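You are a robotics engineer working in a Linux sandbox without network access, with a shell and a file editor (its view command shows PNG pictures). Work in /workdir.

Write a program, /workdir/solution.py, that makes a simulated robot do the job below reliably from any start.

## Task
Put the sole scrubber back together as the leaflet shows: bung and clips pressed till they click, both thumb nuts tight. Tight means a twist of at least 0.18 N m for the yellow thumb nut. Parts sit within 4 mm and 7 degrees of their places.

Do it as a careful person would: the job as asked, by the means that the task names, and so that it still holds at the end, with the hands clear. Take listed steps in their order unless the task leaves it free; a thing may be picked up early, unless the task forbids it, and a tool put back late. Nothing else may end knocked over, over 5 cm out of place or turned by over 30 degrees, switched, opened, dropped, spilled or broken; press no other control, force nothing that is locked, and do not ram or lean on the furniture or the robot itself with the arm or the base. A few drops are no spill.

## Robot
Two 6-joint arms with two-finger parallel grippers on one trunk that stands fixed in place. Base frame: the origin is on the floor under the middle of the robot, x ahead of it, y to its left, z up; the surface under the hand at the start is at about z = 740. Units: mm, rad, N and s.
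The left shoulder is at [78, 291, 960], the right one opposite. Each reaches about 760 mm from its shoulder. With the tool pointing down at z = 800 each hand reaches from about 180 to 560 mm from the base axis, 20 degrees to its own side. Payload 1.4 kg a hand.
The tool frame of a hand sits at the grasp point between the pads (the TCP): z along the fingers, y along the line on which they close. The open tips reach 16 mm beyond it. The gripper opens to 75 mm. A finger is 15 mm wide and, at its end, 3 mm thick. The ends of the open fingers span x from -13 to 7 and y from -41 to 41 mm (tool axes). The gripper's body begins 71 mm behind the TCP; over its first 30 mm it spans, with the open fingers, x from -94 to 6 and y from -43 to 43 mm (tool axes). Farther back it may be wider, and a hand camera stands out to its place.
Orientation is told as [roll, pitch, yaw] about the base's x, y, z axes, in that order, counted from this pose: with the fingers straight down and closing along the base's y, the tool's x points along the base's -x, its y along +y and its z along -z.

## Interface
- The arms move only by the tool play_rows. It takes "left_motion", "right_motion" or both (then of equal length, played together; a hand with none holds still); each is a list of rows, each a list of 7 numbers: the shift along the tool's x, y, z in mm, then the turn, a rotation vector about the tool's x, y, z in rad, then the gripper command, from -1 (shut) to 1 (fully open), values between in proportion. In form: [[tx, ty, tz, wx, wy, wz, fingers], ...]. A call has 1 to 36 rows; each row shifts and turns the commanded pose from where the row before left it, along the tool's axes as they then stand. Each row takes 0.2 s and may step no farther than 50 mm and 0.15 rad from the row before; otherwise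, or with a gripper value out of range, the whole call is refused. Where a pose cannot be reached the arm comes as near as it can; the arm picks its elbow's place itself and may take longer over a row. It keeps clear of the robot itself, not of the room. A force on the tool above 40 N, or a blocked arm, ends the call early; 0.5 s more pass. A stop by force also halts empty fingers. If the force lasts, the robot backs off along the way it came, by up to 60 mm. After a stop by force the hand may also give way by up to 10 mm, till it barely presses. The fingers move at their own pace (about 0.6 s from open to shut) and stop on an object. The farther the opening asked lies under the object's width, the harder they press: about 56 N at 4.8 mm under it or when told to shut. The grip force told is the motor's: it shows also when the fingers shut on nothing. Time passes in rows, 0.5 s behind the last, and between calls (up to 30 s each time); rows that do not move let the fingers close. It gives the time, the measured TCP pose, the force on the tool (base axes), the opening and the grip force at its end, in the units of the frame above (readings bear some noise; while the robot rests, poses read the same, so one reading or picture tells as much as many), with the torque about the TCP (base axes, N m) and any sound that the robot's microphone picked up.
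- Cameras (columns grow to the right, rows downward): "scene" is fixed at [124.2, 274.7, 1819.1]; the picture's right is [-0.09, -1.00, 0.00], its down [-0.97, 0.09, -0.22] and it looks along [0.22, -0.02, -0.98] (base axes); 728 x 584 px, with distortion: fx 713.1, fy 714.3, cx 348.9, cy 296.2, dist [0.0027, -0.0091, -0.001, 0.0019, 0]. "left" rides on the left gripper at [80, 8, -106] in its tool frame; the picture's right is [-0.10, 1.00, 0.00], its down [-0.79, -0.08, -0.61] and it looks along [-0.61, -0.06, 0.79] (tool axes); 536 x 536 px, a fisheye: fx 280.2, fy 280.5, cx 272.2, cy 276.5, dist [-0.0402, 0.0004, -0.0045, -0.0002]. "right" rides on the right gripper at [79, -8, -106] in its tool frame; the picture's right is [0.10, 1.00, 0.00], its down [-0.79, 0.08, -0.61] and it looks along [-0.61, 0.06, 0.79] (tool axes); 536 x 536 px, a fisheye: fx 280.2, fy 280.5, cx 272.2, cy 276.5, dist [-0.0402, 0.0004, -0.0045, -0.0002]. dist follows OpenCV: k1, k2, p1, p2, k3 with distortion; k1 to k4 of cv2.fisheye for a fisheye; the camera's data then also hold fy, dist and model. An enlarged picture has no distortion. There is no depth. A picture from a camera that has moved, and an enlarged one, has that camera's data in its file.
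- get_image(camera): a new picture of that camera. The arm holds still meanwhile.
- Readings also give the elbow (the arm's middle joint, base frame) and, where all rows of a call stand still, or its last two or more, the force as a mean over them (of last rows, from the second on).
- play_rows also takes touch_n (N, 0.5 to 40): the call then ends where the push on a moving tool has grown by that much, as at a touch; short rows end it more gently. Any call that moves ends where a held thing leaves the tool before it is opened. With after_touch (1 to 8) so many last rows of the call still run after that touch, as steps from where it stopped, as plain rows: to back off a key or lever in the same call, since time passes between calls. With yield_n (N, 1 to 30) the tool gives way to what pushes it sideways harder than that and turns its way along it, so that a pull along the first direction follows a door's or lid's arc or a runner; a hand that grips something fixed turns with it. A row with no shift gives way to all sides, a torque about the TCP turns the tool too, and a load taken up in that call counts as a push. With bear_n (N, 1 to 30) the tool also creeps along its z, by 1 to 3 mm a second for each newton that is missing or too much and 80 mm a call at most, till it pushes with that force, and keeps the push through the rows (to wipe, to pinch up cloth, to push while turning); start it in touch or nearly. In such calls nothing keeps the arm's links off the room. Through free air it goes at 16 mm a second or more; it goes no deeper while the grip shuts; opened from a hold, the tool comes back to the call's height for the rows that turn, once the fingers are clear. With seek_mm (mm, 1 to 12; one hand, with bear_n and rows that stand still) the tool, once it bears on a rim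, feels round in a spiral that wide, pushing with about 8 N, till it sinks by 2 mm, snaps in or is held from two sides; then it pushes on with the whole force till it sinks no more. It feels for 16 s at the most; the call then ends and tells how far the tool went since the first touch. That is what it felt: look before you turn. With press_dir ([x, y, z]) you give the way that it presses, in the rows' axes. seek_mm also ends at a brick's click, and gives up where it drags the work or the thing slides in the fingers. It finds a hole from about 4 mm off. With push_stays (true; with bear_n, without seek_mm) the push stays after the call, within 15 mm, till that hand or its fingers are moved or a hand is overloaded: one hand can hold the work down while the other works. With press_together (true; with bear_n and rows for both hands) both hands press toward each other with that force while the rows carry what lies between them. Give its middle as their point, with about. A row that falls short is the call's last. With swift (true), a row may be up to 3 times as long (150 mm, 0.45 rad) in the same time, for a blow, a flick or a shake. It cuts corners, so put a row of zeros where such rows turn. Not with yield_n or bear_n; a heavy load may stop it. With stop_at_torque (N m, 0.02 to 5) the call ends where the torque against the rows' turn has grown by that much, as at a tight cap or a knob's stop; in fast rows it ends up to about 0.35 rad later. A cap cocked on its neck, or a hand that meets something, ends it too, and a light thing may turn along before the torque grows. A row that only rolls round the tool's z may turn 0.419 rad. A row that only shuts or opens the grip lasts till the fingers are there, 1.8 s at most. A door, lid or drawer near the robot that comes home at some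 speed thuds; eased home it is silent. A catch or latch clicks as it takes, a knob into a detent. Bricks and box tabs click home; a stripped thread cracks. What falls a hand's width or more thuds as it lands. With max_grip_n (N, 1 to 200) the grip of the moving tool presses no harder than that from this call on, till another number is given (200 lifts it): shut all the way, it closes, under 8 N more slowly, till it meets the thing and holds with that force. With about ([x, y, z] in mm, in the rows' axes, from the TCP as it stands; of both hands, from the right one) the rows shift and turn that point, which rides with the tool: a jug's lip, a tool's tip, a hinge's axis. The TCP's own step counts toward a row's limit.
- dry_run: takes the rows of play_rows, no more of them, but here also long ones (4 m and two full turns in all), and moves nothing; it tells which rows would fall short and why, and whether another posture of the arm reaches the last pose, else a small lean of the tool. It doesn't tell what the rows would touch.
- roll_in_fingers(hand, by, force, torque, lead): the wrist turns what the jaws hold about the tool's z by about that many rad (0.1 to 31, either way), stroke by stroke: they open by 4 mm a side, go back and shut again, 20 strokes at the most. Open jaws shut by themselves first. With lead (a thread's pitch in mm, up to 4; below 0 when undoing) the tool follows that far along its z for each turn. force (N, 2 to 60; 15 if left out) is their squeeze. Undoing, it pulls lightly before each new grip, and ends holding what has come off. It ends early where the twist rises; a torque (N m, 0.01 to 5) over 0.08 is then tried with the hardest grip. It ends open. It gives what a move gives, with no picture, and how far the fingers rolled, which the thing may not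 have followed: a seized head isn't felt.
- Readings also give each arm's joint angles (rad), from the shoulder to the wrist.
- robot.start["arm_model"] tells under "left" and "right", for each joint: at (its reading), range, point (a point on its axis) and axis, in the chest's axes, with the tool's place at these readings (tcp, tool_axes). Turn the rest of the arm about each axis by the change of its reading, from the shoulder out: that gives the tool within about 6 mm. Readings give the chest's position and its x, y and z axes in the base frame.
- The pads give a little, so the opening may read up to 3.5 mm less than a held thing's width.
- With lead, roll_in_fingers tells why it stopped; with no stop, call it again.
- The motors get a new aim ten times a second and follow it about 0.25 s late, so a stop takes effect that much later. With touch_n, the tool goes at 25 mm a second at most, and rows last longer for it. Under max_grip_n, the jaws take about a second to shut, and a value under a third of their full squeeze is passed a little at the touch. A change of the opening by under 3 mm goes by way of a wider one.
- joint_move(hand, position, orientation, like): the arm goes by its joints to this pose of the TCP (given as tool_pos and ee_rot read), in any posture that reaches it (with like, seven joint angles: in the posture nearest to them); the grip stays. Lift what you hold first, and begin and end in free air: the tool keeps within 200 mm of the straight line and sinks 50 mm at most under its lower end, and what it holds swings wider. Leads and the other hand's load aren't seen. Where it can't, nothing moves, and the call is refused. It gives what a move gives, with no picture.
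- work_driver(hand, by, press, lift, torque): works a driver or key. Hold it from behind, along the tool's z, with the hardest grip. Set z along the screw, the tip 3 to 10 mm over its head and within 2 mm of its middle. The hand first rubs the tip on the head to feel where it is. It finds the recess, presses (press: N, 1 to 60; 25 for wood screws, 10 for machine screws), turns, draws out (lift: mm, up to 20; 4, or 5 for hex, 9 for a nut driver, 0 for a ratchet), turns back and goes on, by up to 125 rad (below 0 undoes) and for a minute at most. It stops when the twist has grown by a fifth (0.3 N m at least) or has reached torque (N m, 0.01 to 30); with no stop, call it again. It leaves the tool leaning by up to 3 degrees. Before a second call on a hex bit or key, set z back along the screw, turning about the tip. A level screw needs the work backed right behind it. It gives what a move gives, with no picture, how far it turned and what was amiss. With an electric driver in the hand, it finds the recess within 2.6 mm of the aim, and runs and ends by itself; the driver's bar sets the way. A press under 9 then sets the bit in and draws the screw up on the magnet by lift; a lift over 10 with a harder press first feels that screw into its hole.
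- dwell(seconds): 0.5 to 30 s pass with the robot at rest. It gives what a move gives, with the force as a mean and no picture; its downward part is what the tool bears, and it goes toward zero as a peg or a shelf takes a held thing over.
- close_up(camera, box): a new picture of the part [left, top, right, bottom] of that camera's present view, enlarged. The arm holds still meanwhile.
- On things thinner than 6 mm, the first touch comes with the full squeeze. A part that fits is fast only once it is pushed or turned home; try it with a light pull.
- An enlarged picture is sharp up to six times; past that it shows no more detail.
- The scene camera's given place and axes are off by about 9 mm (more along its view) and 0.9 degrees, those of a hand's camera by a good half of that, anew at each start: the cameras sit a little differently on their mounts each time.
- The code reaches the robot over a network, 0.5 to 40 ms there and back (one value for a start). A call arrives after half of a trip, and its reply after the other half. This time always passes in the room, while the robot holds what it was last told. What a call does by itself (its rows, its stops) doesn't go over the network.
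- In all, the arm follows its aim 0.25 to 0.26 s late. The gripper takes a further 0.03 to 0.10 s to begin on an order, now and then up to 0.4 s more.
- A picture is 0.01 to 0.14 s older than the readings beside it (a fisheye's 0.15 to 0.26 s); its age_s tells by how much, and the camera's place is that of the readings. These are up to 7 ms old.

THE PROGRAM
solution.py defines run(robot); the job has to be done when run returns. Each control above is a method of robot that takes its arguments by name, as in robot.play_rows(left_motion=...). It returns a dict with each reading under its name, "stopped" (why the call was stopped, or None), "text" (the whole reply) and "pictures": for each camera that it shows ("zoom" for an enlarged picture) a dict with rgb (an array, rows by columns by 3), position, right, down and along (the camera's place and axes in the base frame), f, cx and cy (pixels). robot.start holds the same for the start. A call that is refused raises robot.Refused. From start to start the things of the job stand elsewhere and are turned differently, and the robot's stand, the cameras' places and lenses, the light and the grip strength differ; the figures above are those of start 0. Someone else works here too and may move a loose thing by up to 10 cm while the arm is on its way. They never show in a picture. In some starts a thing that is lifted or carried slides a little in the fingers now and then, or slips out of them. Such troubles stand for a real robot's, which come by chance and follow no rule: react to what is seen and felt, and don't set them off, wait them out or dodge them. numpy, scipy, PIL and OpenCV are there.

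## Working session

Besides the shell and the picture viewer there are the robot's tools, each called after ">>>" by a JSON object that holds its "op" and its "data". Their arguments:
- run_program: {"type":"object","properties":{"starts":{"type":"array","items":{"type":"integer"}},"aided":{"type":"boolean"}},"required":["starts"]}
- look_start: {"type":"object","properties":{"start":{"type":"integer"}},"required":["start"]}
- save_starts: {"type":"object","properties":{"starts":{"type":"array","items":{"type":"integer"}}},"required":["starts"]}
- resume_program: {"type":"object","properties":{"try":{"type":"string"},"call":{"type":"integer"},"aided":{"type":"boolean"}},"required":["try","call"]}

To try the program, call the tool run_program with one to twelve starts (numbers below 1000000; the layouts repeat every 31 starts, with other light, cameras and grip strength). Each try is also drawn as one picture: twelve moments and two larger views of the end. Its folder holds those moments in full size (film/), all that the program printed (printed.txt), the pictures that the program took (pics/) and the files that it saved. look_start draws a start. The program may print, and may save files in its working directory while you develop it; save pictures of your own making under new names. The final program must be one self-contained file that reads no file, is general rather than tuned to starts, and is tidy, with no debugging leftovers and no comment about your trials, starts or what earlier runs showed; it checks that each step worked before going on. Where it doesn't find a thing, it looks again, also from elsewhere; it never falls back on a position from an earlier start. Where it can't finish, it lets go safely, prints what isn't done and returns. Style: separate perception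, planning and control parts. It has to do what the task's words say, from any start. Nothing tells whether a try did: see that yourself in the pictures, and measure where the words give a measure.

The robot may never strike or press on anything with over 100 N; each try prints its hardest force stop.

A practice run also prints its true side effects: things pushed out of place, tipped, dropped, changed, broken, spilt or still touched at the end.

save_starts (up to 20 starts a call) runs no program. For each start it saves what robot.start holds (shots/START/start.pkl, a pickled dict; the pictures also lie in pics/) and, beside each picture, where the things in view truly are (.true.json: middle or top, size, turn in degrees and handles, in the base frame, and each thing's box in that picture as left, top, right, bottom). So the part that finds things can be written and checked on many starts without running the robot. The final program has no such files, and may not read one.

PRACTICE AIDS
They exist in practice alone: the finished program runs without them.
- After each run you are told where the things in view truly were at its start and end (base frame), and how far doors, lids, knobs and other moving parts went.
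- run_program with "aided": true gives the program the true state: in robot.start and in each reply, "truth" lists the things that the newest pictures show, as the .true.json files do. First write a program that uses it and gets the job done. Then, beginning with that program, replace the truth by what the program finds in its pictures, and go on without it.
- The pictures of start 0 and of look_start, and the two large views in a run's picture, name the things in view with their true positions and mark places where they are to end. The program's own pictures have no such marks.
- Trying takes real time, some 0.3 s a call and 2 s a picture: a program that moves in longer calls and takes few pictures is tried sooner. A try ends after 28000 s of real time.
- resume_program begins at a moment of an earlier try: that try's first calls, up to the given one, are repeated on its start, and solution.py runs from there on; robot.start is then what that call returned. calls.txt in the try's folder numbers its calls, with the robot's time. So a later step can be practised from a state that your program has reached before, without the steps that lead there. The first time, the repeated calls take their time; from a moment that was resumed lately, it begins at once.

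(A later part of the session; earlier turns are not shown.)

```bash
cd /workdir && cat exp/harness.py && cat exp/m5.py && cat build.py nw.sh pl.sh && cat t18.py
```

```text
# ---- development harness ----
import pickle, time, traceback, os, copy
np.set_printoptions(precision=2, suppress=True, linewidth=200)
T0 = time.time()
DEV = dict(robot=None, n=0, images=True)


def note(*a):
    r = DEV["robot"]
    with open("notes.txt", "a") as f:
        print(f"[{r.calls if r else 0:3d} {time.time() - T0:4.0f}s]", *a, file=f)


def _dot(im, p, col, r=14):
    if np.abs(p).max() < 5000:
        cv2.circle(im, tuple(map(int, np.round(p * 16))), r, col, -1, cv2.LINE_AA, 4)


def save_overlay(name, shot, edges=(), wires=()):
    if not DEV["images"]:
        return
    im = shot.view.rgb.copy()
    for solids, pose in wires:
        eye = pose.inv()(shot.eye)
        P = np.vstack([s.outline(eye, 3 / shot.scale(pose(solids[0].middle)))[0] for s in solids])
        ok = cast(solids, eye, unit(P - eye))[0] > np.linalg.norm(P - eye, axis=1) - 1.0
        for p in shot.view.project(pose(P[ok])):
            _dot(im, p, (255, 0, 255), 8)
    for shape, pose in edges:
        e = shape.match(shot, pose, 3.5)
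        for p, w, x, rr in zip(shot.view.project(pose(e.points)), e.weights, e.expected, e.misfit(pose)):
            _dot(im, p, (0, 255, 0) if w > .3 * x and abs(rr) < 1.4 else (255, 0, 0))
    os.makedirs("dbg", exist_ok=True)
    DEV["n"] += 1
    cv2.imwrite(f"dbg/{DEV['robot'].calls:03d}_{DEV['n']:03d}_{name}.jpg", im[:, :, ::-1])


def show_scrubber(station, capture, shot, fit, used):
    note("  base", capture.hand, "share %.2f amount %d" % (fit.share, fit.amount), used, np.degrees(fit.pose.twist[:3]), fit.pose.p,
         "chi %.1f" % station.calibration.last[1] if used else "")
    save_overlay("base", shot, [(SCRUBBER, fit.pose)])


def show_part(name, shot, kind, fit, guess, wires=()):
    d = (guess.inv() @ fit.pose).twist
    note("  " + name, kind.name, "share %.2f amount %d" % (fit.share, fit.amount), np.degrees(guess.R @ d[:3]), guess.R @ d[3:])
    save_overlay(name, shot, [(kind.shape, fit.pose)], wires)
    keep_shot(name, shot, kind=kind, fit=fit.pose, guess=guess, tool=shot.screens[0][1])


def state(st, arm, held, turned, tag):
    part = arm.tool @ held.grip
    note("   ", tag, "off", part.p - turned.p, "rot", np.degrees(rotvec_of(part.R @ turned.R.T)), "F", arm.reply[arm.hand + "_force"], "M", arm.reply[arm.hand + "_moment"], "open", arm.opening, "short", np.degrees(arm.aim - arm.joints), arm.sounds)


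def true_of(word):
    return [{k: t[k] for k in t if k in ("centre", "yaw", "tilt", "foot_top_z", "size")} for t in DEV.get("truth", []) if word in t["name"]]


def show_world(st, shots, kinds=STEPS):
    for k in kinds:
        note(k.name, *[f"{t.middle[:2].round()} yaw {math.degrees(t.pose.yaw):.0f} lean {math.degrees(t.pose.lean):.0f} s {t.score:.2f};" for t in st.world.candidates(k)])
    save_overlay("world", shots[0], wires=st.world.bodies() + ([(st.world.board, Pose())] if st.world.board else []) + st.world.leaflet[:1])


class Recorder:
    """Counts calls and keeps the replies without their pixels."""

    def __init__(self, robot, calls=0):
        self.robot, self.calls, self.log = robot, calls, []
        self.start, self.Refused = robot.start, robot.Refused

    def __getattr__(self, name):
        def call(**kw):
            self.calls += 1
            try:
                began = time.time()
                reply = getattr(self.robot, name)(**kw)
                reply["real_s"] = time.time() - began
            except self.Refused as e:
                note("REFUSED", name, e)
                raise
            light = {k: v for k, v in reply.items() if k != "pictures"}
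            light["pictures"] = {c: {**p, "rgb": cv2.imencode(".png", p["rgb"], [cv2.IMWRITE_PNG_COMPRESSION, 1])[1]} for c, p in reply.get("pictures", {}).items()}
            self.log.append((self.calls, name, kw, light))
            if reply.get("stopped"):
                note("STOPPED", reply["stopped"])
            if reply.get("truth"):
                DEV["truth"] = reply["truth"]
            extra = [l for l in reply["text"].split("\n") if not l.startswith(("left", "right", "time_s", "chest", "stops so", "truth"))]
            if extra and name not in ("get_image", "close_up"):
                note("TEXT", extra, {k: v for k, v in reply.items() if not k.startswith(("left", "right", "time_s", "chest", "text", "pictures", "stopped", "truth", "real_s"))})
            return reply
        return call

    def save(self):
        pickle.dump(dict(start=self.start, log=self.log), open("log.pkl", "wb"))


def _shared():
    names = {"robot": DEV["robot"]}
    for i, k in enumerate(STEPS):
        names[f"kind{i}"] = k
        names.update({f"seat{i}_{j}": s for j, s in enumerate(k.seats)})
        names.update({f"hold{i}_{j}": s for j, s in enumerate(k.holds)})
    names.update({n: v for n, v in globals().items() if isinstance(v, (type, Solid))})
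    return names


def checkpoint(name, *state, quiet=False):
    ids = {id(v): n for n, v in _shared().items()}

    class P(pickle.Pickler):
        def persistent_id(self, obj):
            return ids.get(id(obj))

        def reducer_override(self, obj):
            if id(type(obj)) in ids and not isinstance(obj, type) and type(obj).__module__ == Pose.__module__:
                return object.__new__, (type(obj),), obj.__dict__
            return NotImplemented
    os.makedirs("ck", exist_ok=True)
    P(open(f"ck/{DEV['robot'].calls:03d}_{name}.pkl", "wb")).dump(state)
    quiet or note("CHECKPOINT", name)


def restore(path):
    names = _shared()

    class U(pickle.Unpickler):
        def persistent_load(self, n):
            return names.get(n)
    return U(open(path, "rb")).load()


def harnessed(body, calls=0):
    def run(robot):
        DEV["robot"] = robot = Recorder(robot, calls)
        try:
            body(robot)
        except Exception:
            note(traceback.format_exc())
            print(traceback.format_exc()[-600:])
        finally:
            robot.save()
            note("end")
    return run


def keep_shot(name, shot, **more):
    """Saves a placed shot for offline work."""
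    view = copy.copy(shot.view)
    view.rgb = cv2.imencode(".png", view.rgb, [cv2.IMWRITE_PNG_COMPRESSION, 1])[1]
    checkpoint("shot_" + name, Shot(view, shot.white, shot.screens), more, quiet=True)


BASES = [(452, 192), (376, 47), (358, 447), (484, 36), (396, 56), (472, 200), (480, 316), (505, 177), (468, -20), (412, 64), (524, 84), (476, 4), (404, 192), (456, 312), (520, 44), (448, -308), (400, 324), (532, -92), (532, 28), (472, -112), (376, 156), (408, 140), (468, -108), (477, -36), (460, 96), (504, 60), (464, -336), (444, 216), (524, 152), (432, 108), (416, -48)]


def layout_of(st):
    return int(np.argmin(np.linalg.norm(np.array(BASES) - st.calibration.state[:2], axis=1)))


def tell_truth(st, kind):
    S = st.calibration.stand()
    for t in DEV.get("truth", []):
        if t["name"].split()[-2:] == kind.name.split()[-2:] or kind is SIEVE and "sieve" in t["name"]:
            note("    TRUE", S(vec(*t["centre"])), "yaw %.0f" % (t["yaw"] + math.degrees(S.yaw)), "tilt", t["tilt"], t["foot_top_z"], {k: v for k, v in t.items() if k not in ("name", "centre", "yaw", "tilt", "foot_top_z", "size", "box", "boxes")})


def fetch(st, kind):
    for attempt in range(3):
        thing = st.world.candidates(kind)[0]
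        pick, seat, turned = st.planner(thing).choose(thing, st.world.free_seats(kind))
        note("PLAN", kind.name, pick.hand, round(math.degrees(pick.tilt)), pick.opening, round(pick.cost, 2), pick.hold)
        held = st.take(thing, pick)
        if held:
            break
    arm = st.arms[pick.hand]
    st.tilt = pick.tilt
    turned = st.bring(arm, held, seat)
    st.inspect(arm, held)
    tell_truth(st, kind)
    note("    believed", (arm.tool @ held.grip)(kind.middle))
    checkpoint("hover", st, held, seat, turned, arm.hand)
    return arm, held, seat, turned


def finish(st, arm, held, seat, turned):
    kind = held.kind
    st.let_go(arm, held, hover_height(kind, seat))
    st.world.seated.append((kind, seat))
    capture = st.look(arm)
    zoom = st.calibration.shot(st.eyes.close_up(capture, seat(kind.corners), 22)).behind([(SCRUBBER_BODY, Pose())])
    show_part("done", zoom, kind, fit_resting(zoom, Thing(kind, turned, 1)), turned)
    tell_truth(st, kind)
    checkpoint("done", st)


def one(st, kind):
    arm, held, seat, turned = fetch(st, kind)
    for again in range(3):
        if st.set_in(arm, held, turned):
            break
        tell_truth(st, kind)
        if again == 2:
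            raise Unfinished("no luck")
        arm.glide([held.tool_for(turned, hover_height(kind, seat))])
        st.inspect(arm, held)
    finish(st, arm, held, seat, turned)


def nut_truth(st):
    near = [t for t in DEV.get("truth", []) if "nut" in t["name"] and t["centre"][2] > 800]
    return [(t["centre"], t["yaw"], t["tilt"], t["foot_top_z"]) for t in near]


def log_stroke(st, arm, tool, tag):
    K = arm.slopes(arm.joints, PAD)
    tau = STIFFNESS * (arm.kinematics.joints_of(arm.command) - arm.joints)
    along = np.linalg.solve(K, vec(0, 0, 0, 0, 0, -1))
    F, M = vec(*arm.reply[arm.hand + "_force"]), vec(*arm.reply[arm.hand + "_moment"])
    note("  ", tag, nut_truth(st), "lag %.1f" % np.degrees(rotvec_of(arm.tool.R @ tool.R.T))[2], "off", arm.tool(PAD) - tool(PAD), "work %.2f" % (tau @ along), "tau", tau, "F", F, "M", M,
         "open", arm.opening, "grip", arm.reply[arm.hand + "_grasp_force"], arm.heard, "%.1fs" % arm.reply["real_s"])
    arm.heard = ""


def nut_test(st, press):
    global TILTS
    one(st, BRUSH)
    stud = st.world.seated[0][1]
    NUT.seats = tuple(s for s in NUT.seats if abs(s.p[0] - stud.p[0]) < 1)
    TILTS = np.radians([22.5, 30])
    arm, held, seat, turned = fetch(st, NUT)
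    hold = NUT.holds[0]
    yaws = np.arange(96) * math.pi / 24
    tools = [seat @ upright(0, 0, 0, y) @ held.grip.inv() for y in yaws]
    ok = st.planner().costs(arm.hand, [[t, t.shifted(UP * 20)] for t in tools], 41) < 1.6
    first = max(range(48), key=lambda i: (ok[i:i + 17].all(), ok[max(i - 2, 0):i + 19].sum()))
    yaws = yaws[first:first + 17][::-1]
    note("stroke", np.degrees(yaws[[0, -1]]), ok[first:first + 17].all())
    turned = seat @ upright(0, 0, 0, yaws[0])
    st.travel(arm, held.tool_for(turned, 29), held.grip(NUT.skin))
    st.inspect(arm, held)
    st.enter_upright(arm, held, turned)
    state(st, arm, held, turned, "entered")
    note(nut_truth(st))
    if press > 5:
        arm.seek(6, 4)
        state(st, arm, held, turned, "sought")
        note(nut_truth(st))
    checkpoint("nut", st, held, seat, turned, arm.hand)
    height = st.height_over(arm, held, turned)
    arm.push(held.tool_for(turned, height), held.grip.p, -3 * UP)
    for part in (yaws[:9], yaws[8:]):
        tools = [held.tool_for(seat @ upright(0, 0, 0, y), height) for y in part]
        rows = []
        for q in arm.joints_for(tools):
            rows += arm.rows_along([q], arm.slopes(q, held.grip.p).T @ vec(0, 0, -0.003, 0, 0, 0) / STIFFNESS)
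        arm.play(rows + arm.still(1))
        log_stroke(st, arm, tools[-1], "first")
    arm.relax()
    st.look(arm)
    grip, still, last = 10, 0, None
    for n in range(48):
        height = max(height - 0.4, 2)
        tools = [seat @ upright(0, 0, height, y) @ hold_pose(hold, st.tilt) for y in yaws]
        path = arm.joints_for(tools)
        arm.asked = 41
        rows = arm.still(1) + arm.rows_along(path[::-1][1:])
        arm.asked = 0
        rows += arm.still(1) + arm.rows_along(path[1:]) + arm.still(1)
        if len(rows) > 36:
            note("rows", len(rows))
        arm.play(rows, max_grip_n=grip)
        log_stroke(st, arm, tools[-1], f"stroke {n} g{grip}")
        now = nut_truth(st)
        if now and last and abs(wrap(now[0][1] - last[0][1] + 120, 360)) > 60 or still:
            still += 1
            checkpoint("tight", st, held, seat, turned, arm.hand)
            if still > (5 if press > 5 else 2):
                break
            grip = (10, 14, 20, 30, 56)[still - 1]
        if now:
            height = now[0][3][0] - 871
        last = now
    arm.relax()
    arm.grip(45)
    arm.glide([arm.tool.shifted(UP * 40)])
    st.look(arm)


def body(robot):
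    st = Handler(robot)
    st.survey()
    checkpoint("survey", st)
    jobs = {29: (BUNG, SIEVE, ROLLER, CLIP, CLIP), 21: (SIEVE, ROLLER, CLIP, CLIP, BOTTLE), 18: (ROLLER, CLIP, BRUSH, BRUSH, BOTTLE),
            8: (SIEVE, BOTTLE, BRUSH, BRUSH), 2: 6, 16: 3}
    job = jobs[min(jobs, key=lambda s: np.linalg.norm(st.calibration.state[:2] - BASES[s]))]
    if isinstance(job, int):
        return nut_test(st, job)
    for kind in job:
        one(st, kind)


run = harnessed(body)
"""build.py [exp/main.py]: development build with harness;  build.py final: the plain program."""
import sys,glob,os,re
head=open('/workdir/src/0_head.py').read() if os.path.exists('/workdir/src/0_head.py') else ''
text=head+''.join(open(f).read() for f in sorted(glob.glob('/workdir/src/[a-x]_*.py')))
if sys.argv[1:]==['final']:
    text=''.join(l for l in (text+open('/workdir/src/z_main.py').read()).splitlines(True) if not l.rstrip().endswith('#DEV'))
else:
    if os.path.exists('/workdir/src/z_main.py'): text+=open('/workdir/src/z_main.py').read()
    text+=open('/workdir/exp/harness.py').read()
    text+=open(sys.argv[1]).read() if len(sys.argv)>1 else '\n\nrun = harnessed(run)\n'
open('/workdir/solution.py','w').write(text)
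#!/bin/bash
# nw.sh RUN from to : very compact notes
W=400 ./nv.sh $1 $2 $3 | grep -v "believed\|TEXT \['\]\|study\|at part\|SEEK end\|changed by as much" | sed -e 's/ M \[.*short[^]]*\]//' -e 's/^\[ *\([0-9]*\) [0-9]*s\]/\1/' -e 's/Hold(yaw=//' -e 's/, .stopped in row.*//' -e 's/the [a-z]* tool went since the first touch/went/' | awk '!(/TRUE/ && /\[74[09]\.0/)' | cut -c1-${WW:-130}
#!/bin/bash
L=${@:-$(seq 0 30)}; A=$(echo $L | tr ' ' '\n' | awk 'NR%2'); B=$(echo $L | tr ' ' '\n' | awk '!(NR%2)')
(python3 t18.py $A > tmp/a.txt 2>&1 & [ -n "$B" ] && python3 t18.py $B > tmp/b.txt 2>&1 || : > tmp/b.txt; wait); sort -n tmp/a.txt tmp/b.txt
from viz import *
import time
B=pickle.load(open('/workdir/tmp/bases.pkl','rb'))
NAMES={'red drain bung':BUNG,'steel sieve':SIEVE,'blue roller brush':ROLLER,'orange axle clip':CLIP,'black side brush':BRUSH,'yellow thumb nut':NUT,'green soap bottle':BOTTLE}
def setup(s):
    """Calibration and world of a real survey; layout 17 comes from the truth."""
    if s==17:
        d=loadstart(s); cal=Calibration(d); cal.state[[0,1,3]]=532,-75,math.radians(-135); S=cal.stand(); w=World(); w.leaflet=[([LEAFLET_BODY],upright(-270,118,TABLE))]
        for t in truth(s):
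            if t['name'] in NAMES:
                k=NAMES[t['name']]; R=turn_z(math.radians(t['yaw']))
                w.loose.append(Thing(k,S@k.resting(R,*t['centre'][:2],t['foot_top_z'][0] if k is not ROLLER else t['centre'][2]-23),1))
        return cal,w
    cal,w=restore(f'/workdir/tmp/w/ck/{s:03d}_world.pkl')
    w.loose=[t for k in STEPS for t in w.candidates(k)[:len(k.seats)]]
    if s==13: t=w.candidates(CLIP)[1]; t.pose=CLIP.resting(turn_z(math.radians(-17+88))@ON_SIDE,*t.middle[:2],TABLE)
    return cal,w
def plan_one(cal,w,k,thing):
    line=''
    for hop in range(4):
        cost,pick,goal=Planner(cal,w,thing).choose(thing,w.free_seats(k)); w.loose.remove(thing)
        if not pick: return line+f'NONE{thing.pose.p[:2].round()}',None
        line+=f'{pick.grasp.hand[0]}{math.degrees(pick.grasp.tilt):.0f}'+('' if pick.grasp.hold is k.holds[0] else '*')+f' {cost:.1f}'
        if goal in k.seats: return line,goal
        line+='>'; thing=Thing(k,goal,1); w.loose.append(thing)
    w.loose.remove(thing)
    return line+'LOOP',None
if __name__=='__main__':
  for s in map(int,sys.argv[1:]) if len(sys.argv)>1 else range(31):
    cal,w=setup(s); line=f'{s:2d} '; t0=time.time()
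    for k in STEPS:
        for n in range(len(k.seats)):
            c=w.candidates(k)
            text,seat=plan_one(cal,w,k,c[0]) if c else ('--',None)
            seat=seat or w.free_seats(k)[0]; w.seated.append((k,seat))
            if k is NUT:
                cost,hand,tools=Planner(cal,w).best_stroke(seat.shifted(-UP*7))
                text+=f' S{hand[0]}{len(tools)} {cost-2.5:.1f}' if hand else ' NOSTROKE'
            line+=f'{k.name.split()[-1][:2]} {text}|'
    print(line,round(time.time()-t0),flush=True)
```

```bash
cd /workdir && cat src/g_calib.py && sed -n 1,359p src/e_track.py
```

```text
# =============================================================================
# Perception: where the hands and cameras truly are
# =============================================================================


def read_pose(reply, hand):
    return Pose(Rotation.from_euler("xyz", reply[hand + "_ee_rot"]).as_matrix() @ TOOL_DOWN, reply[hand + "_tool_pos"])


@dataclass
class Capture:
    """A hand camera's picture with the arm's joints and opening at that moment."""
    hand: str
    joints: np.ndarray
    opening: float
    picture: dict
    white: np.ndarray


def wrist_sag(joints):
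    """How far the wrist's joints give under the gripper's weight."""
    sag = np.zeros_like(joints)
    sag[..., 3] = 0.0165 * np.sin(joints[..., 1:4].sum(axis=-1))
    sag[..., 4] = 0.0107 * np.cos(joints[..., 4])
    return sag


class Calibration:
    """A Kalman filter for the scrubber's place (x, y, z, yaw) and for each arm's joint, foot and camera errors."""

    JOINT_ERRORS = {"left": slice(4, 10), "right": slice(18, 24)}
    FOOT_ERRORS = {"left": slice(10, 12), "right": slice(24, 26)}
    CAMERA_ERRORS = {"left": slice(12, 18), "right": slice(26, 32)}
    CAMERA_SPREAD = spread_of(0.009, 7.0)
    STEPS = np.eye(32) * 1e-4

    def __init__(self, start):
        self.arms = {hand: Kinematics(start, hand) for hand in HANDS}
        self.mounts = {hand: read_pose(start, hand).inv() @ View(start["pictures"][hand]).pose for hand in HANDS}
        self.state = np.zeros(32)
        self.state[2] = TABLE_HEIGHT - TABLE
        self.covariance = np.diag(np.square([50, 50, 4, 0.1] + ([0.03] * 6 + [0.014] * 2 + [0] * 6) * 2))
        for hand in HANDS:
            self.covariance[self.CAMERA_ERRORS[hand], self.CAMERA_ERRORS[hand]] = self.CAMERA_SPREAD

    def stand(self, hand=None, state=None):
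        """The robot's base frame in the work frame, as it leans for one of the arms."""
        state = self.state if state is None else state
        lean = Pose().turned((*state[self.FOOT_ERRORS[hand]], 0), self.arms[hand].foot) if hand else Pose()
        return upright(*state[:4]).inv() @ lean

    def tool(self, hand, joints, state=None):
        errors = (self.state if state is None else state)[self.JOINT_ERRORS[hand]] + wrist_sag(joints)
        return self.stand(hand, state) @ self.arms[hand].tool_at(joints + errors)

    def camera(self, hand, joints, state=None):
        error = (self.state if state is None else state)[self.CAMERA_ERRORS[hand]]
        return self.tool(hand, joints, state) @ Pose().nudged(error).inv() @ self.mounts[hand]

    def solve(self, hand, tools):
        """The joint readings that truly give these tool poses, and the slack in mm that is left at each."""
        stand, arm = self.stand(hand).inv(), self.arms[hand]
        joints, reach = arm.solve(stand.R @ np.array([tool.R for tool in tools]), stand([tool.p for tool in tools]))
        joints = joints - self.state[self.JOINT_ERRORS[hand]]
        joints = joints - wrist_sag(joints)
        return joints, np.minimum(reach, arm.room(joints))

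    def shot(self, capture):
        view = View(capture.picture)
        view.pose = self.camera(capture.hand, capture.joints)
        return Shot(view, capture.white, [(gripper_solids(capture.opening), self.tool(capture.hand, capture.joints)),
                                          (TRUNK, self.stand())])

    def moved(self, hand, travel):
        """The joints' errors change a little with the way that they travel."""
        errors = self.JOINT_ERRORS[hand]
        self.covariance[errors, errors] += np.diag(np.minimum(travel / 0.5, 1) * 0.0035 ** 2)

    def set_camera(self, hand, fingers):
        """Takes the camera's error from a fit of the fingers in the tool's frame."""
        errors = self.CAMERA_ERRORS[hand]
        self.state[errors] = fingers.pose.twist
        self.covariance[errors, errors] = fingers.covariance + spread_of(0.002, 0.5)

    def set_scrubber(self, pose):
        """Moves the work frame to a first guess of the scrubber's pose."""
        placed = self.stand().inv() @ pose
        self.state[[0, 1, 3]] = *placed.p[:2], placed.yaw

    def observe(self, capture, scrubber):
        """Learns from a fit of the scrubber in a capture's shot, unless it disagrees with all that is known."""
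        in_camera = self.camera(capture.hand, capture.joints).inv() @ scrubber.pose

        def misfit(state):
            return (self.camera(capture.hand, capture.joints, state) @ in_camera).twist

        noise, state = scrubber.covariance + spread_of(0.0012, 0.2), self.state
        for _ in range(3):
            error = misfit(state)
            slopes = np.stack([(misfit(state + step) - error) / 1e-4 for step in self.STEPS], 1)
            error += slopes @ (self.state - state)
            doubt = np.linalg.inv(slopes @ self.covariance @ slopes.T + noise)
            gain = self.covariance @ slopes.T @ doubt
            state = self.state - gain @ error
        self.last = misfit(self.state), error @ doubt @ error  #DEV
        if error @ doubt @ error > 80:
            return False
        self.state, self.covariance = state, self.covariance - gain @ slopes @ self.covariance
        self.covariance = (self.covariance + self.covariance.T) / 2
        return True

    def doubt(self, capture):
        """By how many rad the scrubber may lie off its expected place in a capture."""
        camera = self.camera(capture.hand, capture.joints)
        slopes = np.stack([(camera @ self.camera(capture.hand, capture.joints, self.state + step).inv()).twist / 1e-4
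                           for step in self.STEPS], 1)
        spread = np.diag(slopes @ self.covariance @ slopes.T)
        return math.sqrt(spread[:3].sum() / 4 + spread[3:].sum() / (camera.p @ camera.p))


def fit_fingers(calibration, captures):
    """Fits the open fingers in the tool's frame, on what stays dark through several captures."""
    view = View(captures[0].picture)
    view.pose = calibration.mounts[captures[0].hand]
    light = np.max([capture.picture["rgb"] / capture.white for capture in captures], axis=0)
    view.rgb = np.clip(light * 200, 0, 255).astype(np.uint8)
    shot = Shot(view, np.full(3, 200, np.float32))
    fingers = Shape(DARK, finger_solids(WIDE_OPEN) + palm_solids(WIDE_OPEN)[:3])
    shifts = grid(both_ways(9, 1.5), both_ways(9, 1.5), both_ways(18, 2)) @ view.pose.R.T
    start, _ = search([shot], fingers, [Pose()], shifts, 1500)
    return fit_shape(shot, fingers, Pose(), Calibration.CAMERA_SPREAD, (8, 6, 4, 3, 3), start)


# =============================================================================
# Perception: fitting shapes to pictures
# =============================================================================


def white_of(rgb):
    """The colour that plain light grey has in a picture."""
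    pixels = rgb[::4, ::4].reshape(-1, 3).astype(np.float32)
    high = pixels.max(axis=1)
    grey = (high - pixels.min(axis=1) < 0.22 * high) & (high > np.percentile(high, 55)) & (high < 250)
    return np.median(pixels[grey], axis=0) if grey.sum() > 50 else np.full(3, 150, np.float32)


def sample(image, pixels):
    flat = np.asarray(pixels, np.float32).reshape(-1, 2)
    values = ndimage.map_coordinates(image, flat[:, ::-1].T, order=1, mode="nearest")
    return values.reshape(np.shape(pixels)[:-1])


class Shot:
    """A placed view with the screens, as (solids, pose) pairs, that may hide things in it."""

    CELL = 4

    def __init__(self, view, white, screens=()):
        self.view, self.white, self.screens = view, white, list(screens)
        self.images, self.depth = {}, None

    @property
    def eye(self):
        return self.view.pose.p

    def behind(self, screens):
        """The same picture with further screens."""
        other = Shot(self.view, self.white, self.screens + list(screens))
        other.images = self.images
        return other

    def image(self, colour, blur=0.0, evened=False):
        """How strongly each pixel shows a colour, 1 being its usual strength; `evened` makes shadows count less."""
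        if "tones" not in self.images:
            hue, saturation, value = cv2.split(cv2.cvtColor(self.view.rgb / self.white, cv2.COLOR_RGB2HSV))
            self.images["tones"] = hue, saturation * value, (self.view.rgb / self.white).mean(axis=2)
        if (colour, blur, evened) not in self.images:
            hue, chroma, brightness = self.images["tones"]
            if blur:
                image = cv2.GaussianBlur(np.clip(self.image(colour), 0, 1), (0, 0), blur)
            elif evened:
                image = 1.7 * self.image(colour) / (self.image(colour) + 0.7)
            elif colour.hue is None:
                image = np.clip(1 - (brightness + colour.width * chroma) / colour.strength, 0, 1)
            else:
                apart = np.abs(hue - colour.hue)
                image = np.clip(3 - 2 * np.minimum(apart, 360 - apart) / colour.width, 0, 1) * chroma / colour.strength
            self.images[colour, blur, evened] = image.astype(np.float32)
        return self.images[colour, blur, evened]

    def channels(self):
        """Red, green and blue, evened so that steps in the shadow count as well."""
        if "channels" not in self.images:
            self.images["channels"] = cv2.split(np.log(self.view.rgb / self.white + np.float32(0.35)))
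        return self.images["channels"]

    def headings(self, colour):
        """At each pixel, the squared normal of the edge there as a complex number; small away from a colour's edges."""
        if ("headings", colour) not in self.images:
            slopes = np.array([[ndimage.gaussian_filter(channel, 1.2, order) for order in ((0, 1), (1, 0))]
                               for channel in self.channels()])
            slopes = slopes[:, 0] + 1j * slopes[:, 1]
            heading, energy = (ndimage.gaussian_filter(image.sum(axis=0), 1.2) for image in (slopes ** 2, np.abs(slopes) ** 2))
            beside = np.clip(ndimage.maximum_filter(self.image(colour, 1), 9) / 0.25, 0.2, 1)
            self.images["headings", colour] = beside * heading / (energy + 0.015 ** 2)
        return self.images["headings", colour]

    def scale(self, point):
        """Pixels per millimetre at a point."""
        pixels = self.view.project(point + np.vstack([np.zeros(3), self.view.pose.R.T[:2]]))
        return np.linalg.norm(pixels[1:] - pixels[0], axis=1).mean()

    def reach(self, rays, swell):
        reach = np.full(len(rays), np.inf)
        for solids, pose in self.screens:
            reach = np.minimum(reach, cast(solids, pose.inv()(self.eye), rays @ pose.R, swell)[0])
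        return reach

    def hides(self, points, swell=1.5):
        return self.reach(unit(points - self.eye), swell) < np.linalg.norm(points - self.eye, axis=1) - swell

    def look_up(self, image, points):
        """An image's values at many points, and which of them are in sight."""
        if self.depth is None:
            columns, rows = (np.arange(0, size, self.CELL) + self.CELL / 2 for size in self.view.size)
            rays = self.view.rays_of(grid(columns, rows)) @ self.view.pose.R.T
            self.depth = self.reach(rays, 1.0).reshape(len(columns), len(rows))
        local = self.view.pose.inv()(points)
        pixels = self.view.pixels_of(local)
        seen = self.view.inside(pixels) & (local[..., 2] > 0)
        column, row = np.moveaxis(np.round(pixels * seen[..., None]).astype(int), -1, 0)
        seen &= np.linalg.norm(local, axis=-1) < self.depth[column // self.CELL, row // self.CELL] + 8
        return image[row, column], seen

    def flattened(self, image, plane, half, step):
        """An image laid onto the x-y plane of a pose, with where it is in sight and the points that it stands for."""
        ticks = both_ways(half, step)
        points = plane(grid(ticks, ticks, [0])).reshape(len(ticks), len(ticks), 3)
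        values, seen = self.look_up(image, points)
        return values * seen, seen, points


class Matches:
    """Points of a shape, each tied along a direction in the picture to the pixel where it was found."""

    def __init__(self, view, points, found, normals, weights, expected, ragged=False):
        self.view, self.points, self.found, self.normals = view, points, found, normals
        self.weights, self.expected, self.ragged = weights, expected, ragged

    def misfit(self, pose, swell=0.0):
        """How far each point is off, if ragged outlines seem wider than the shape's by `swell`."""
        return np.sum((self.view.project(pose(self.points)) - self.found) * self.normals, axis=1) - swell * self.ragged


class Shape:
    """Solids that show one colour, whose edges may be clearer in another.

    If they are `glossy`, either of two faces can be the brighter one, and a face may mirror another colour.
    """

    def __init__(self, colour, solids, glossy=False, edge_colour=None):
        self.colour, self.solids, self.glossy, self.edge_colour = colour, solids, glossy, edge_colour or colour
        corners = np.vstack([solid.corners for solid in solids])
        self.low, self.high = corners.min(axis=0), corners.max(axis=0)
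        self.middle, self.size = (self.low + self.high) / 2, (self.high - self.low).max()
        self.ragged = any(solid.fuzz for solid in solids)

    def stain(self, shot):
        """An image in which the shape makes a bright patch."""
        return shot.image(self.colour, 1)

    def probes(self, eye, count):
        """Points on and round the shape, as seen from an eye, with the shade expected at each."""
        rim = 0.2 * np.median(self.high - self.low)
        aims = np.random.default_rng(0).uniform(self.low - rim, self.high + rim, (count, 3))
        rays = unit(aims - eye)
        reach, shade = cast(self.solids, eye, rays)
        nearest = min(np.linalg.norm(self.middle - eye) - 0.3 * self.size, reach.min())
        points = eye + rays * np.where(np.isfinite(reach), reach, nearest)[:, None]
        return points[np.isfinite(shade)], shade[np.isfinite(shade)]

    def nearby(self, shot, poses, reach):
        """The likeliest of some poses, when each may shift by up to `reach` mm along the camera's three axes."""
        pace = self.size / 40 if self.ragged else 2.5 / shot.scale(poses[0].p)
        axes = np.vstack([shot.view.pose.R.T[:2], unit(poses[0](self.middle) - shot.eye)])
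        shifts = grid(*map(both_ways, reach, (pace, pace, 3.5))) @ axes
        if self.ragged:
            return search([shot], self, poses, shifts, 800)[0]
        best = poses[0], -1.0
        for pose in poses:
            points, _, _, normals, _, length, *_ = (values[::2] for values in self.edges(shot, pose))
            pixels = shot.view.project(pose(points) + shifts[:, None]).round().astype(int)
            column, row = np.moveaxis(np.clip(pixels, 0, np.subtract(shot.view.size, 1)), -1, 0)
            scores = (shot.headings(self.colour)[row, column] @ (length * (normals @ (1, -1j)) ** 2)).real / (length.sum() + 20)
            if scores.max() > best[1]:
                best = pose.shifted(shifts[scores.argmax()]), scores.max()
        return best[0]

    def edges(self, shot, pose):
        """The pieces of edge in sight.

        Gives their points, pixels, tangents, normals toward the stronger shade, steps in shade, lengths and
        raggedness in pixels, and whether the step may also go the other way.
        """
        view = shot.view
        eye, scale = pose.inv()(shot.eye), shot.scale(pose(self.middle))
        outlines = [solid.outline(eye, np.clip(5 / scale, 0.8, 5)) for solid in self.solids]
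        points, along, length = (np.concatenate(column) for column in zip(*outlines))
        grain = np.repeat([max(solid.fuzz * scale, 1) for solid in self.solids], [len(piece[0]) for piece in outlines])
        across = unit(np.cross(unit(points - eye), along) + 1e-9)
        reach, shade = cast(self.solids, eye, unit(np.vstack([points + 0.25 * across, points - 0.25 * across]) - eye))
        step = np.nan_to_num(np.subtract(*shade.reshape(2, -1)))
        either_way = self.glossy & (shade.reshape(2, -1).min(axis=0) > 0.5)
        pixels = view.project(pose(points))
        keep = reach.reshape(2, -1).max(axis=0) > np.linalg.norm(points - eye, axis=1) - 1.5
        keep &= (np.abs(step) > 0.25) & view.inside(pixels, 3)
        keep[keep] = ~shot.hides(pose(points[keep]))
        tangents = view.project(pose(points + along)) - pixels
        stretch = np.linalg.norm(tangents, axis=1) + 1e-9
        tangents /= stretch[:, None]
        normals = tangents[:, ::-1] * (1, -1)
        normals *= np.sign(np.sum((view.project(pose(points + across)) - pixels) * normals, axis=1) * step)[:, None]
        return [values[keep] for values in (points, pixels, tangents, normals, np.abs(step), length * stretch, grain, either_way)]

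    def match(self, shot, pose, radius):
        """Ties each piece of visible edge to the nearest fitting step in the picture."""
        points, pixels, tangents, normals, step, length, grain, either_way = self.edges(shot, pose)
        by_any_colour = self.glossy and radius < 5 and not self.ragged
        images = shot.channels() if by_any_colour else [shot.image(self.edge_colour, evened=self.glossy)]
        along, across = tangents * grain[:, None], normals * grain[:, None]
        offsets, slopes = nearest_steps(images, pixels, along, across, radius, either_way | by_any_colour)
        expected = step * np.minimum(length / 4, 1.0) / np.sqrt(grain)
        weights = expected * np.clip(slopes / (0.12 * step) - 0.25, 0, 1)
        found = pixels + offsets[:, None] * across
        return Matches(shot.view, points, found, normals / grain[:, None], weights, expected, grain > 1)


class Dots(Shape):
    """A plate with dark dots on its top face."""

    def __init__(self, colour, solids, dots, radius):
        super().__init__(colour, solids)
        self.dots, self.radius = dots, radius
        self.window = grid(both_ways(2 * radius, 0.5), both_ways(2 * radius, 0.5), [0])
        self.window = self.window[np.linalg.norm(self.window, axis=1) < 1.8 * radius]

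    def stain(self, shot):
        specks = cv2.morphologyEx(shot.image(self.colour), cv2.MORPH_TOPHAT, np.ones((6, 6), np.uint8))
        return np.clip(specks / 0.04 - 1, 0, 2) * (shot.image(self.colour, 3) < 0.6)

    def nearby(self, shot, poses, reach):
        found = [self.search(shot, pose, 0.6 * self.size + max(reach), both_ways(0.04, 0.04), 1.0) for pose in poses]
        return max(found, key=score_of)[0]

    def match(self, shot, pose, radius):
        """Ties each visible dot to the middle of the dark spot beside it."""
        view, image = shot.view, shot.image(self.colour)
        dots = self.dots[view.inside(view.project(pose(self.dots)), 8)]
        dots = dots[~shot.hides(pose(dots), self.radius + 1)]
        spots, off_middle = dots.copy(), np.linalg.norm(self.window, axis=1) / self.radius
        for _ in range(3):
            dark = sample(image, view.project(pose(spots[:, None] + self.window)))
            plate = np.median(dark[:, off_middle > 1.3], axis=1)
            contrast = np.percentile(dark, 88, axis=1) - plate
            mass = np.clip((dark - plate[:, None]) / (contrast[:, None] + 1e-3) - 0.3, 0, 0.4) + 1e-6
            spots += mass @ self.window / mass.sum(axis=1, keepdims=True)
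        roundness = mass[:, off_middle < 0.8].mean(axis=1) - mass[:, off_middle > 1.3].mean(axis=1)
        weights = np.clip(contrast / 0.06 - 0.5, 0, 1) * np.clip(roundness / 0.1 - 2, 0, 1)
        return Matches(view, np.repeat(dots, 2, axis=0), np.repeat(view.project(pose(spots)), 2, axis=0),
                       np.tile(np.eye(2), (len(dots), 1)), np.repeat(2 * weights, 2), np.full(2 * len(dots), 2.0))

    def search(self, shot, plane, half, yaws, step):
        """The best match of the dots on the plane of a pose, among turns about its z, and its likeness."""
        level = self.dots[0, 2]
        dark, seen, points = shot.flattened(shot.image(self.colour), plane @ upright(0, 0, level), half, step)
        dark = cv2.GaussianBlur(dark.astype(np.float32), (0, 0), 1.0 / step)
        disc = cv2.getStructuringElement(cv2.MORPH_ELLIPSE, (2 * round(1.7 * self.radius / step) + 1,) * 2)
        spots = np.minimum(cv2.morphologyEx(dark, cv2.MORPH_TOPHAT, disc), 0.2) * cv2.erode(seen.astype(np.uint8), disc)
        reach = round(0.55 * self.size / step)
        rough = np.random.default_rng(0).normal(0, 0.02, spots.shape).astype(np.float32)
        best = plane, -1.0
        for yaw in yaws:
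            stamp = np.zeros((2 * reach + 1,) * 2, np.float32)
            for x, y, _ in self.dots @ turn_z(yaw).T / step + reach:
                cv2.circle(stamp, (round(16 * y), round(16 * x)), round(16 * self.radius / step), 1.0, -1, shift=4)
            _, score, _, (column, row) = cv2.minMaxLoc(cv2.matchTemplate(spots + rough, stamp, cv2.TM_CCOEFF_NORMED))
            if score > best[1]:
                best = Pose(plane.R @ turn_z(yaw), points[row + reach, column + reach]) @ upright(0, 0, -level), score
        return best


def nearest_steps(images, pixels, tangents, normals, radius, either_way):
    """How far along each normal some images rise (or, `either_way`, change) most steeply nearby, and how steeply."""
    offsets = both_ways(radius + 2, 0.5)
    lines = pixels[:, None] + offsets[:, None] * normals[:, None]
    profiles = [sum(sample(image, lines + k * tangents[:, None]) for k in both_ways(1.4, 0.7)) / 5 for image in images]
    slopes = ndimage.gaussian_filter1d(profiles, 1.6, axis=2, order=1, mode="nearest") * 2
    slope = np.where(either_way[:, None], np.linalg.norm(slopes, axis=0), slopes[0])
    peaks = np.zeros_like(slope)
    peaks[:, 1:-1] = slope[:, 1:-1] * ((slope[:, 1:-1] >= slope[:, :-2]) & (slope[:, 1:-1] > slope[:, 2:]))
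    best = np.clip(np.argmax(peaks * np.exp(-0.5 * (offsets / (0.8 * radius)) ** 2), axis=1), 1, len(offsets) - 2)
    rows = np.arange(len(best))
    before, peak, after = (slope[rows, best + k] for k in (-1, 0, 1))
    shift = np.clip(0.5 * (before - after) / np.minimum(before - 2 * peak + after, -1e-9), -1, 1)
    return offsets[best] + 0.5 * shift, peaks[rows, best]


@dataclass
class Fit:
    """A pose, the share of the shape's edges that were found there, their amount, and the pose's covariance."""
    pose: Pose
    share: float
    amount: float
    covariance: np.ndarray


def spread_of(angles, lengths, axes=np.eye(3)):
    """The covariance of a pose that may be off by so much about and along some axes."""
    both = np.kron(np.eye(2), axes)
    return both @ np.diag(np.square([*np.broadcast_to(angles, 3), *np.broadcast_to(lengths, 3)])) @ both.T


def fit_shape(shot, shape, guess, spread, radii, start=None):
    """Refines a shape's pose; `spread` is the guess's covariance in the shape's axes, `radii` are in pixels."""
    trust = block_diag(np.linalg.inv(spread), 2.0)
    change = np.append((guess.inv() @ (start or guess)).twist, 0.0)
    steps = np.diag([1e-4] * 3 + [1e-2] * 4)

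    def misfit(change):
        return matches.misfit(guess.nudged(change[:6]), change[6])

    for radius in radii:
        matches = shape.match(shot, guess.nudged(change[:6]), radius)
        if matches.weights.sum() < 3:
            return Fit(guess.nudged(change[:6]), 0.0, 0.0, spread)
        error = misfit(change)
        slopes = np.stack([(misfit(change + step) - error) / step.max() for step in steps], 1)
        move = np.zeros(7)
        for scale in np.geomspace(radius / 2, max(radius / 8, 0.45), 5):
            firm = matches.weights / (1 + ((error + slopes @ move) / scale) ** 2) ** 2 / (3 * scale) ** 2
            sure = (slopes.T * firm) @ slopes + trust
            move = -np.linalg.solve(sure, (slopes.T * firm) @ error + trust @ change)
        change = change + move
    amount = matches.weights[np.abs(misfit(change)) < max(1.2, radii[-1] / 2.5)].sum()
    DEV["swell"] = change[6]  #DEV
    return Fit(guess.nudged(change[:6]), amount / matches.expected.sum(), amount, np.linalg.inv(sure)[:6, :6])


def likeness(shot, shape, points, shade):
    """Correlation of the picture with the expected shades for stacks of probes, less where they are hidden."""
    blur = np.clip(round(0.02 * shape.size * shot.scale(points.reshape(-1, 3).mean(axis=0))), 1, 3)
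    values, seen = shot.look_up(shot.image(shape.colour, blur), points)
    share = seen / (seen.sum(axis=-1, keepdims=True) + 1e-6)
    values = values - np.sum(share * values, axis=-1, keepdims=True)
    shade = shade - np.sum(share * shade, axis=-1, keepdims=True)
    scatter = (np.sum(share * values ** 2, axis=-1) + 0.006) * (np.sum(share * shade ** 2, axis=-1) + 0.003)
    return np.sum(share * values * shade, axis=-1) / np.sqrt(scatter) * np.minimum(seen.mean(axis=-1) / 0.6, 1) ** 0.5


def score_of(found):
    return found[1]


def search(shots, shape, poses, shifts, count=300):
    """The most likely among some poses, each moved by some shifts, and its likeness."""
    best = poses[0], -1.0
    for pose in poses:
        scores = np.zeros(len(shifts))
        for shot in shots:
            points, shade = shape.probes(pose.inv()(shot.eye), count)
            scores += likeness(shot, shape, pose(points) + shifts[:, None], shade) / len(shots)
        if scores.max() > best[1]:
            best = pose.shifted(shifts[scores.argmax()]), scores.max()
    return best


def level_shifts(reach, step):
    return grid(both_ways(reach, step), both_ways(reach, step), [0])


def search_round_eye(shot, shape, guess, reach):
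    """The most likely among turns of a guess round the camera, by up to `reach` rad, and its likeness."""
    points, shade = shape.probes(guess.inv()(shot.eye), 900)
    spokes, best = guess(points) - shot.eye, np.zeros(3)
    for ticks in (both_ways(reach, reach / 4), both_ways(reach / 6, reach / 12)):
        turns = best + grid(ticks, ticks, ticks)
        turned = spokes @ np.swapaxes(Rotation.from_rotvec(turns).as_matrix(), 1, 2)
        scores = likeness(shot, shape, shot.eye + turned, shade)
        best = turns[scores.argmax()]
    return guess.turned(best, shot.eye), scores.max()
```

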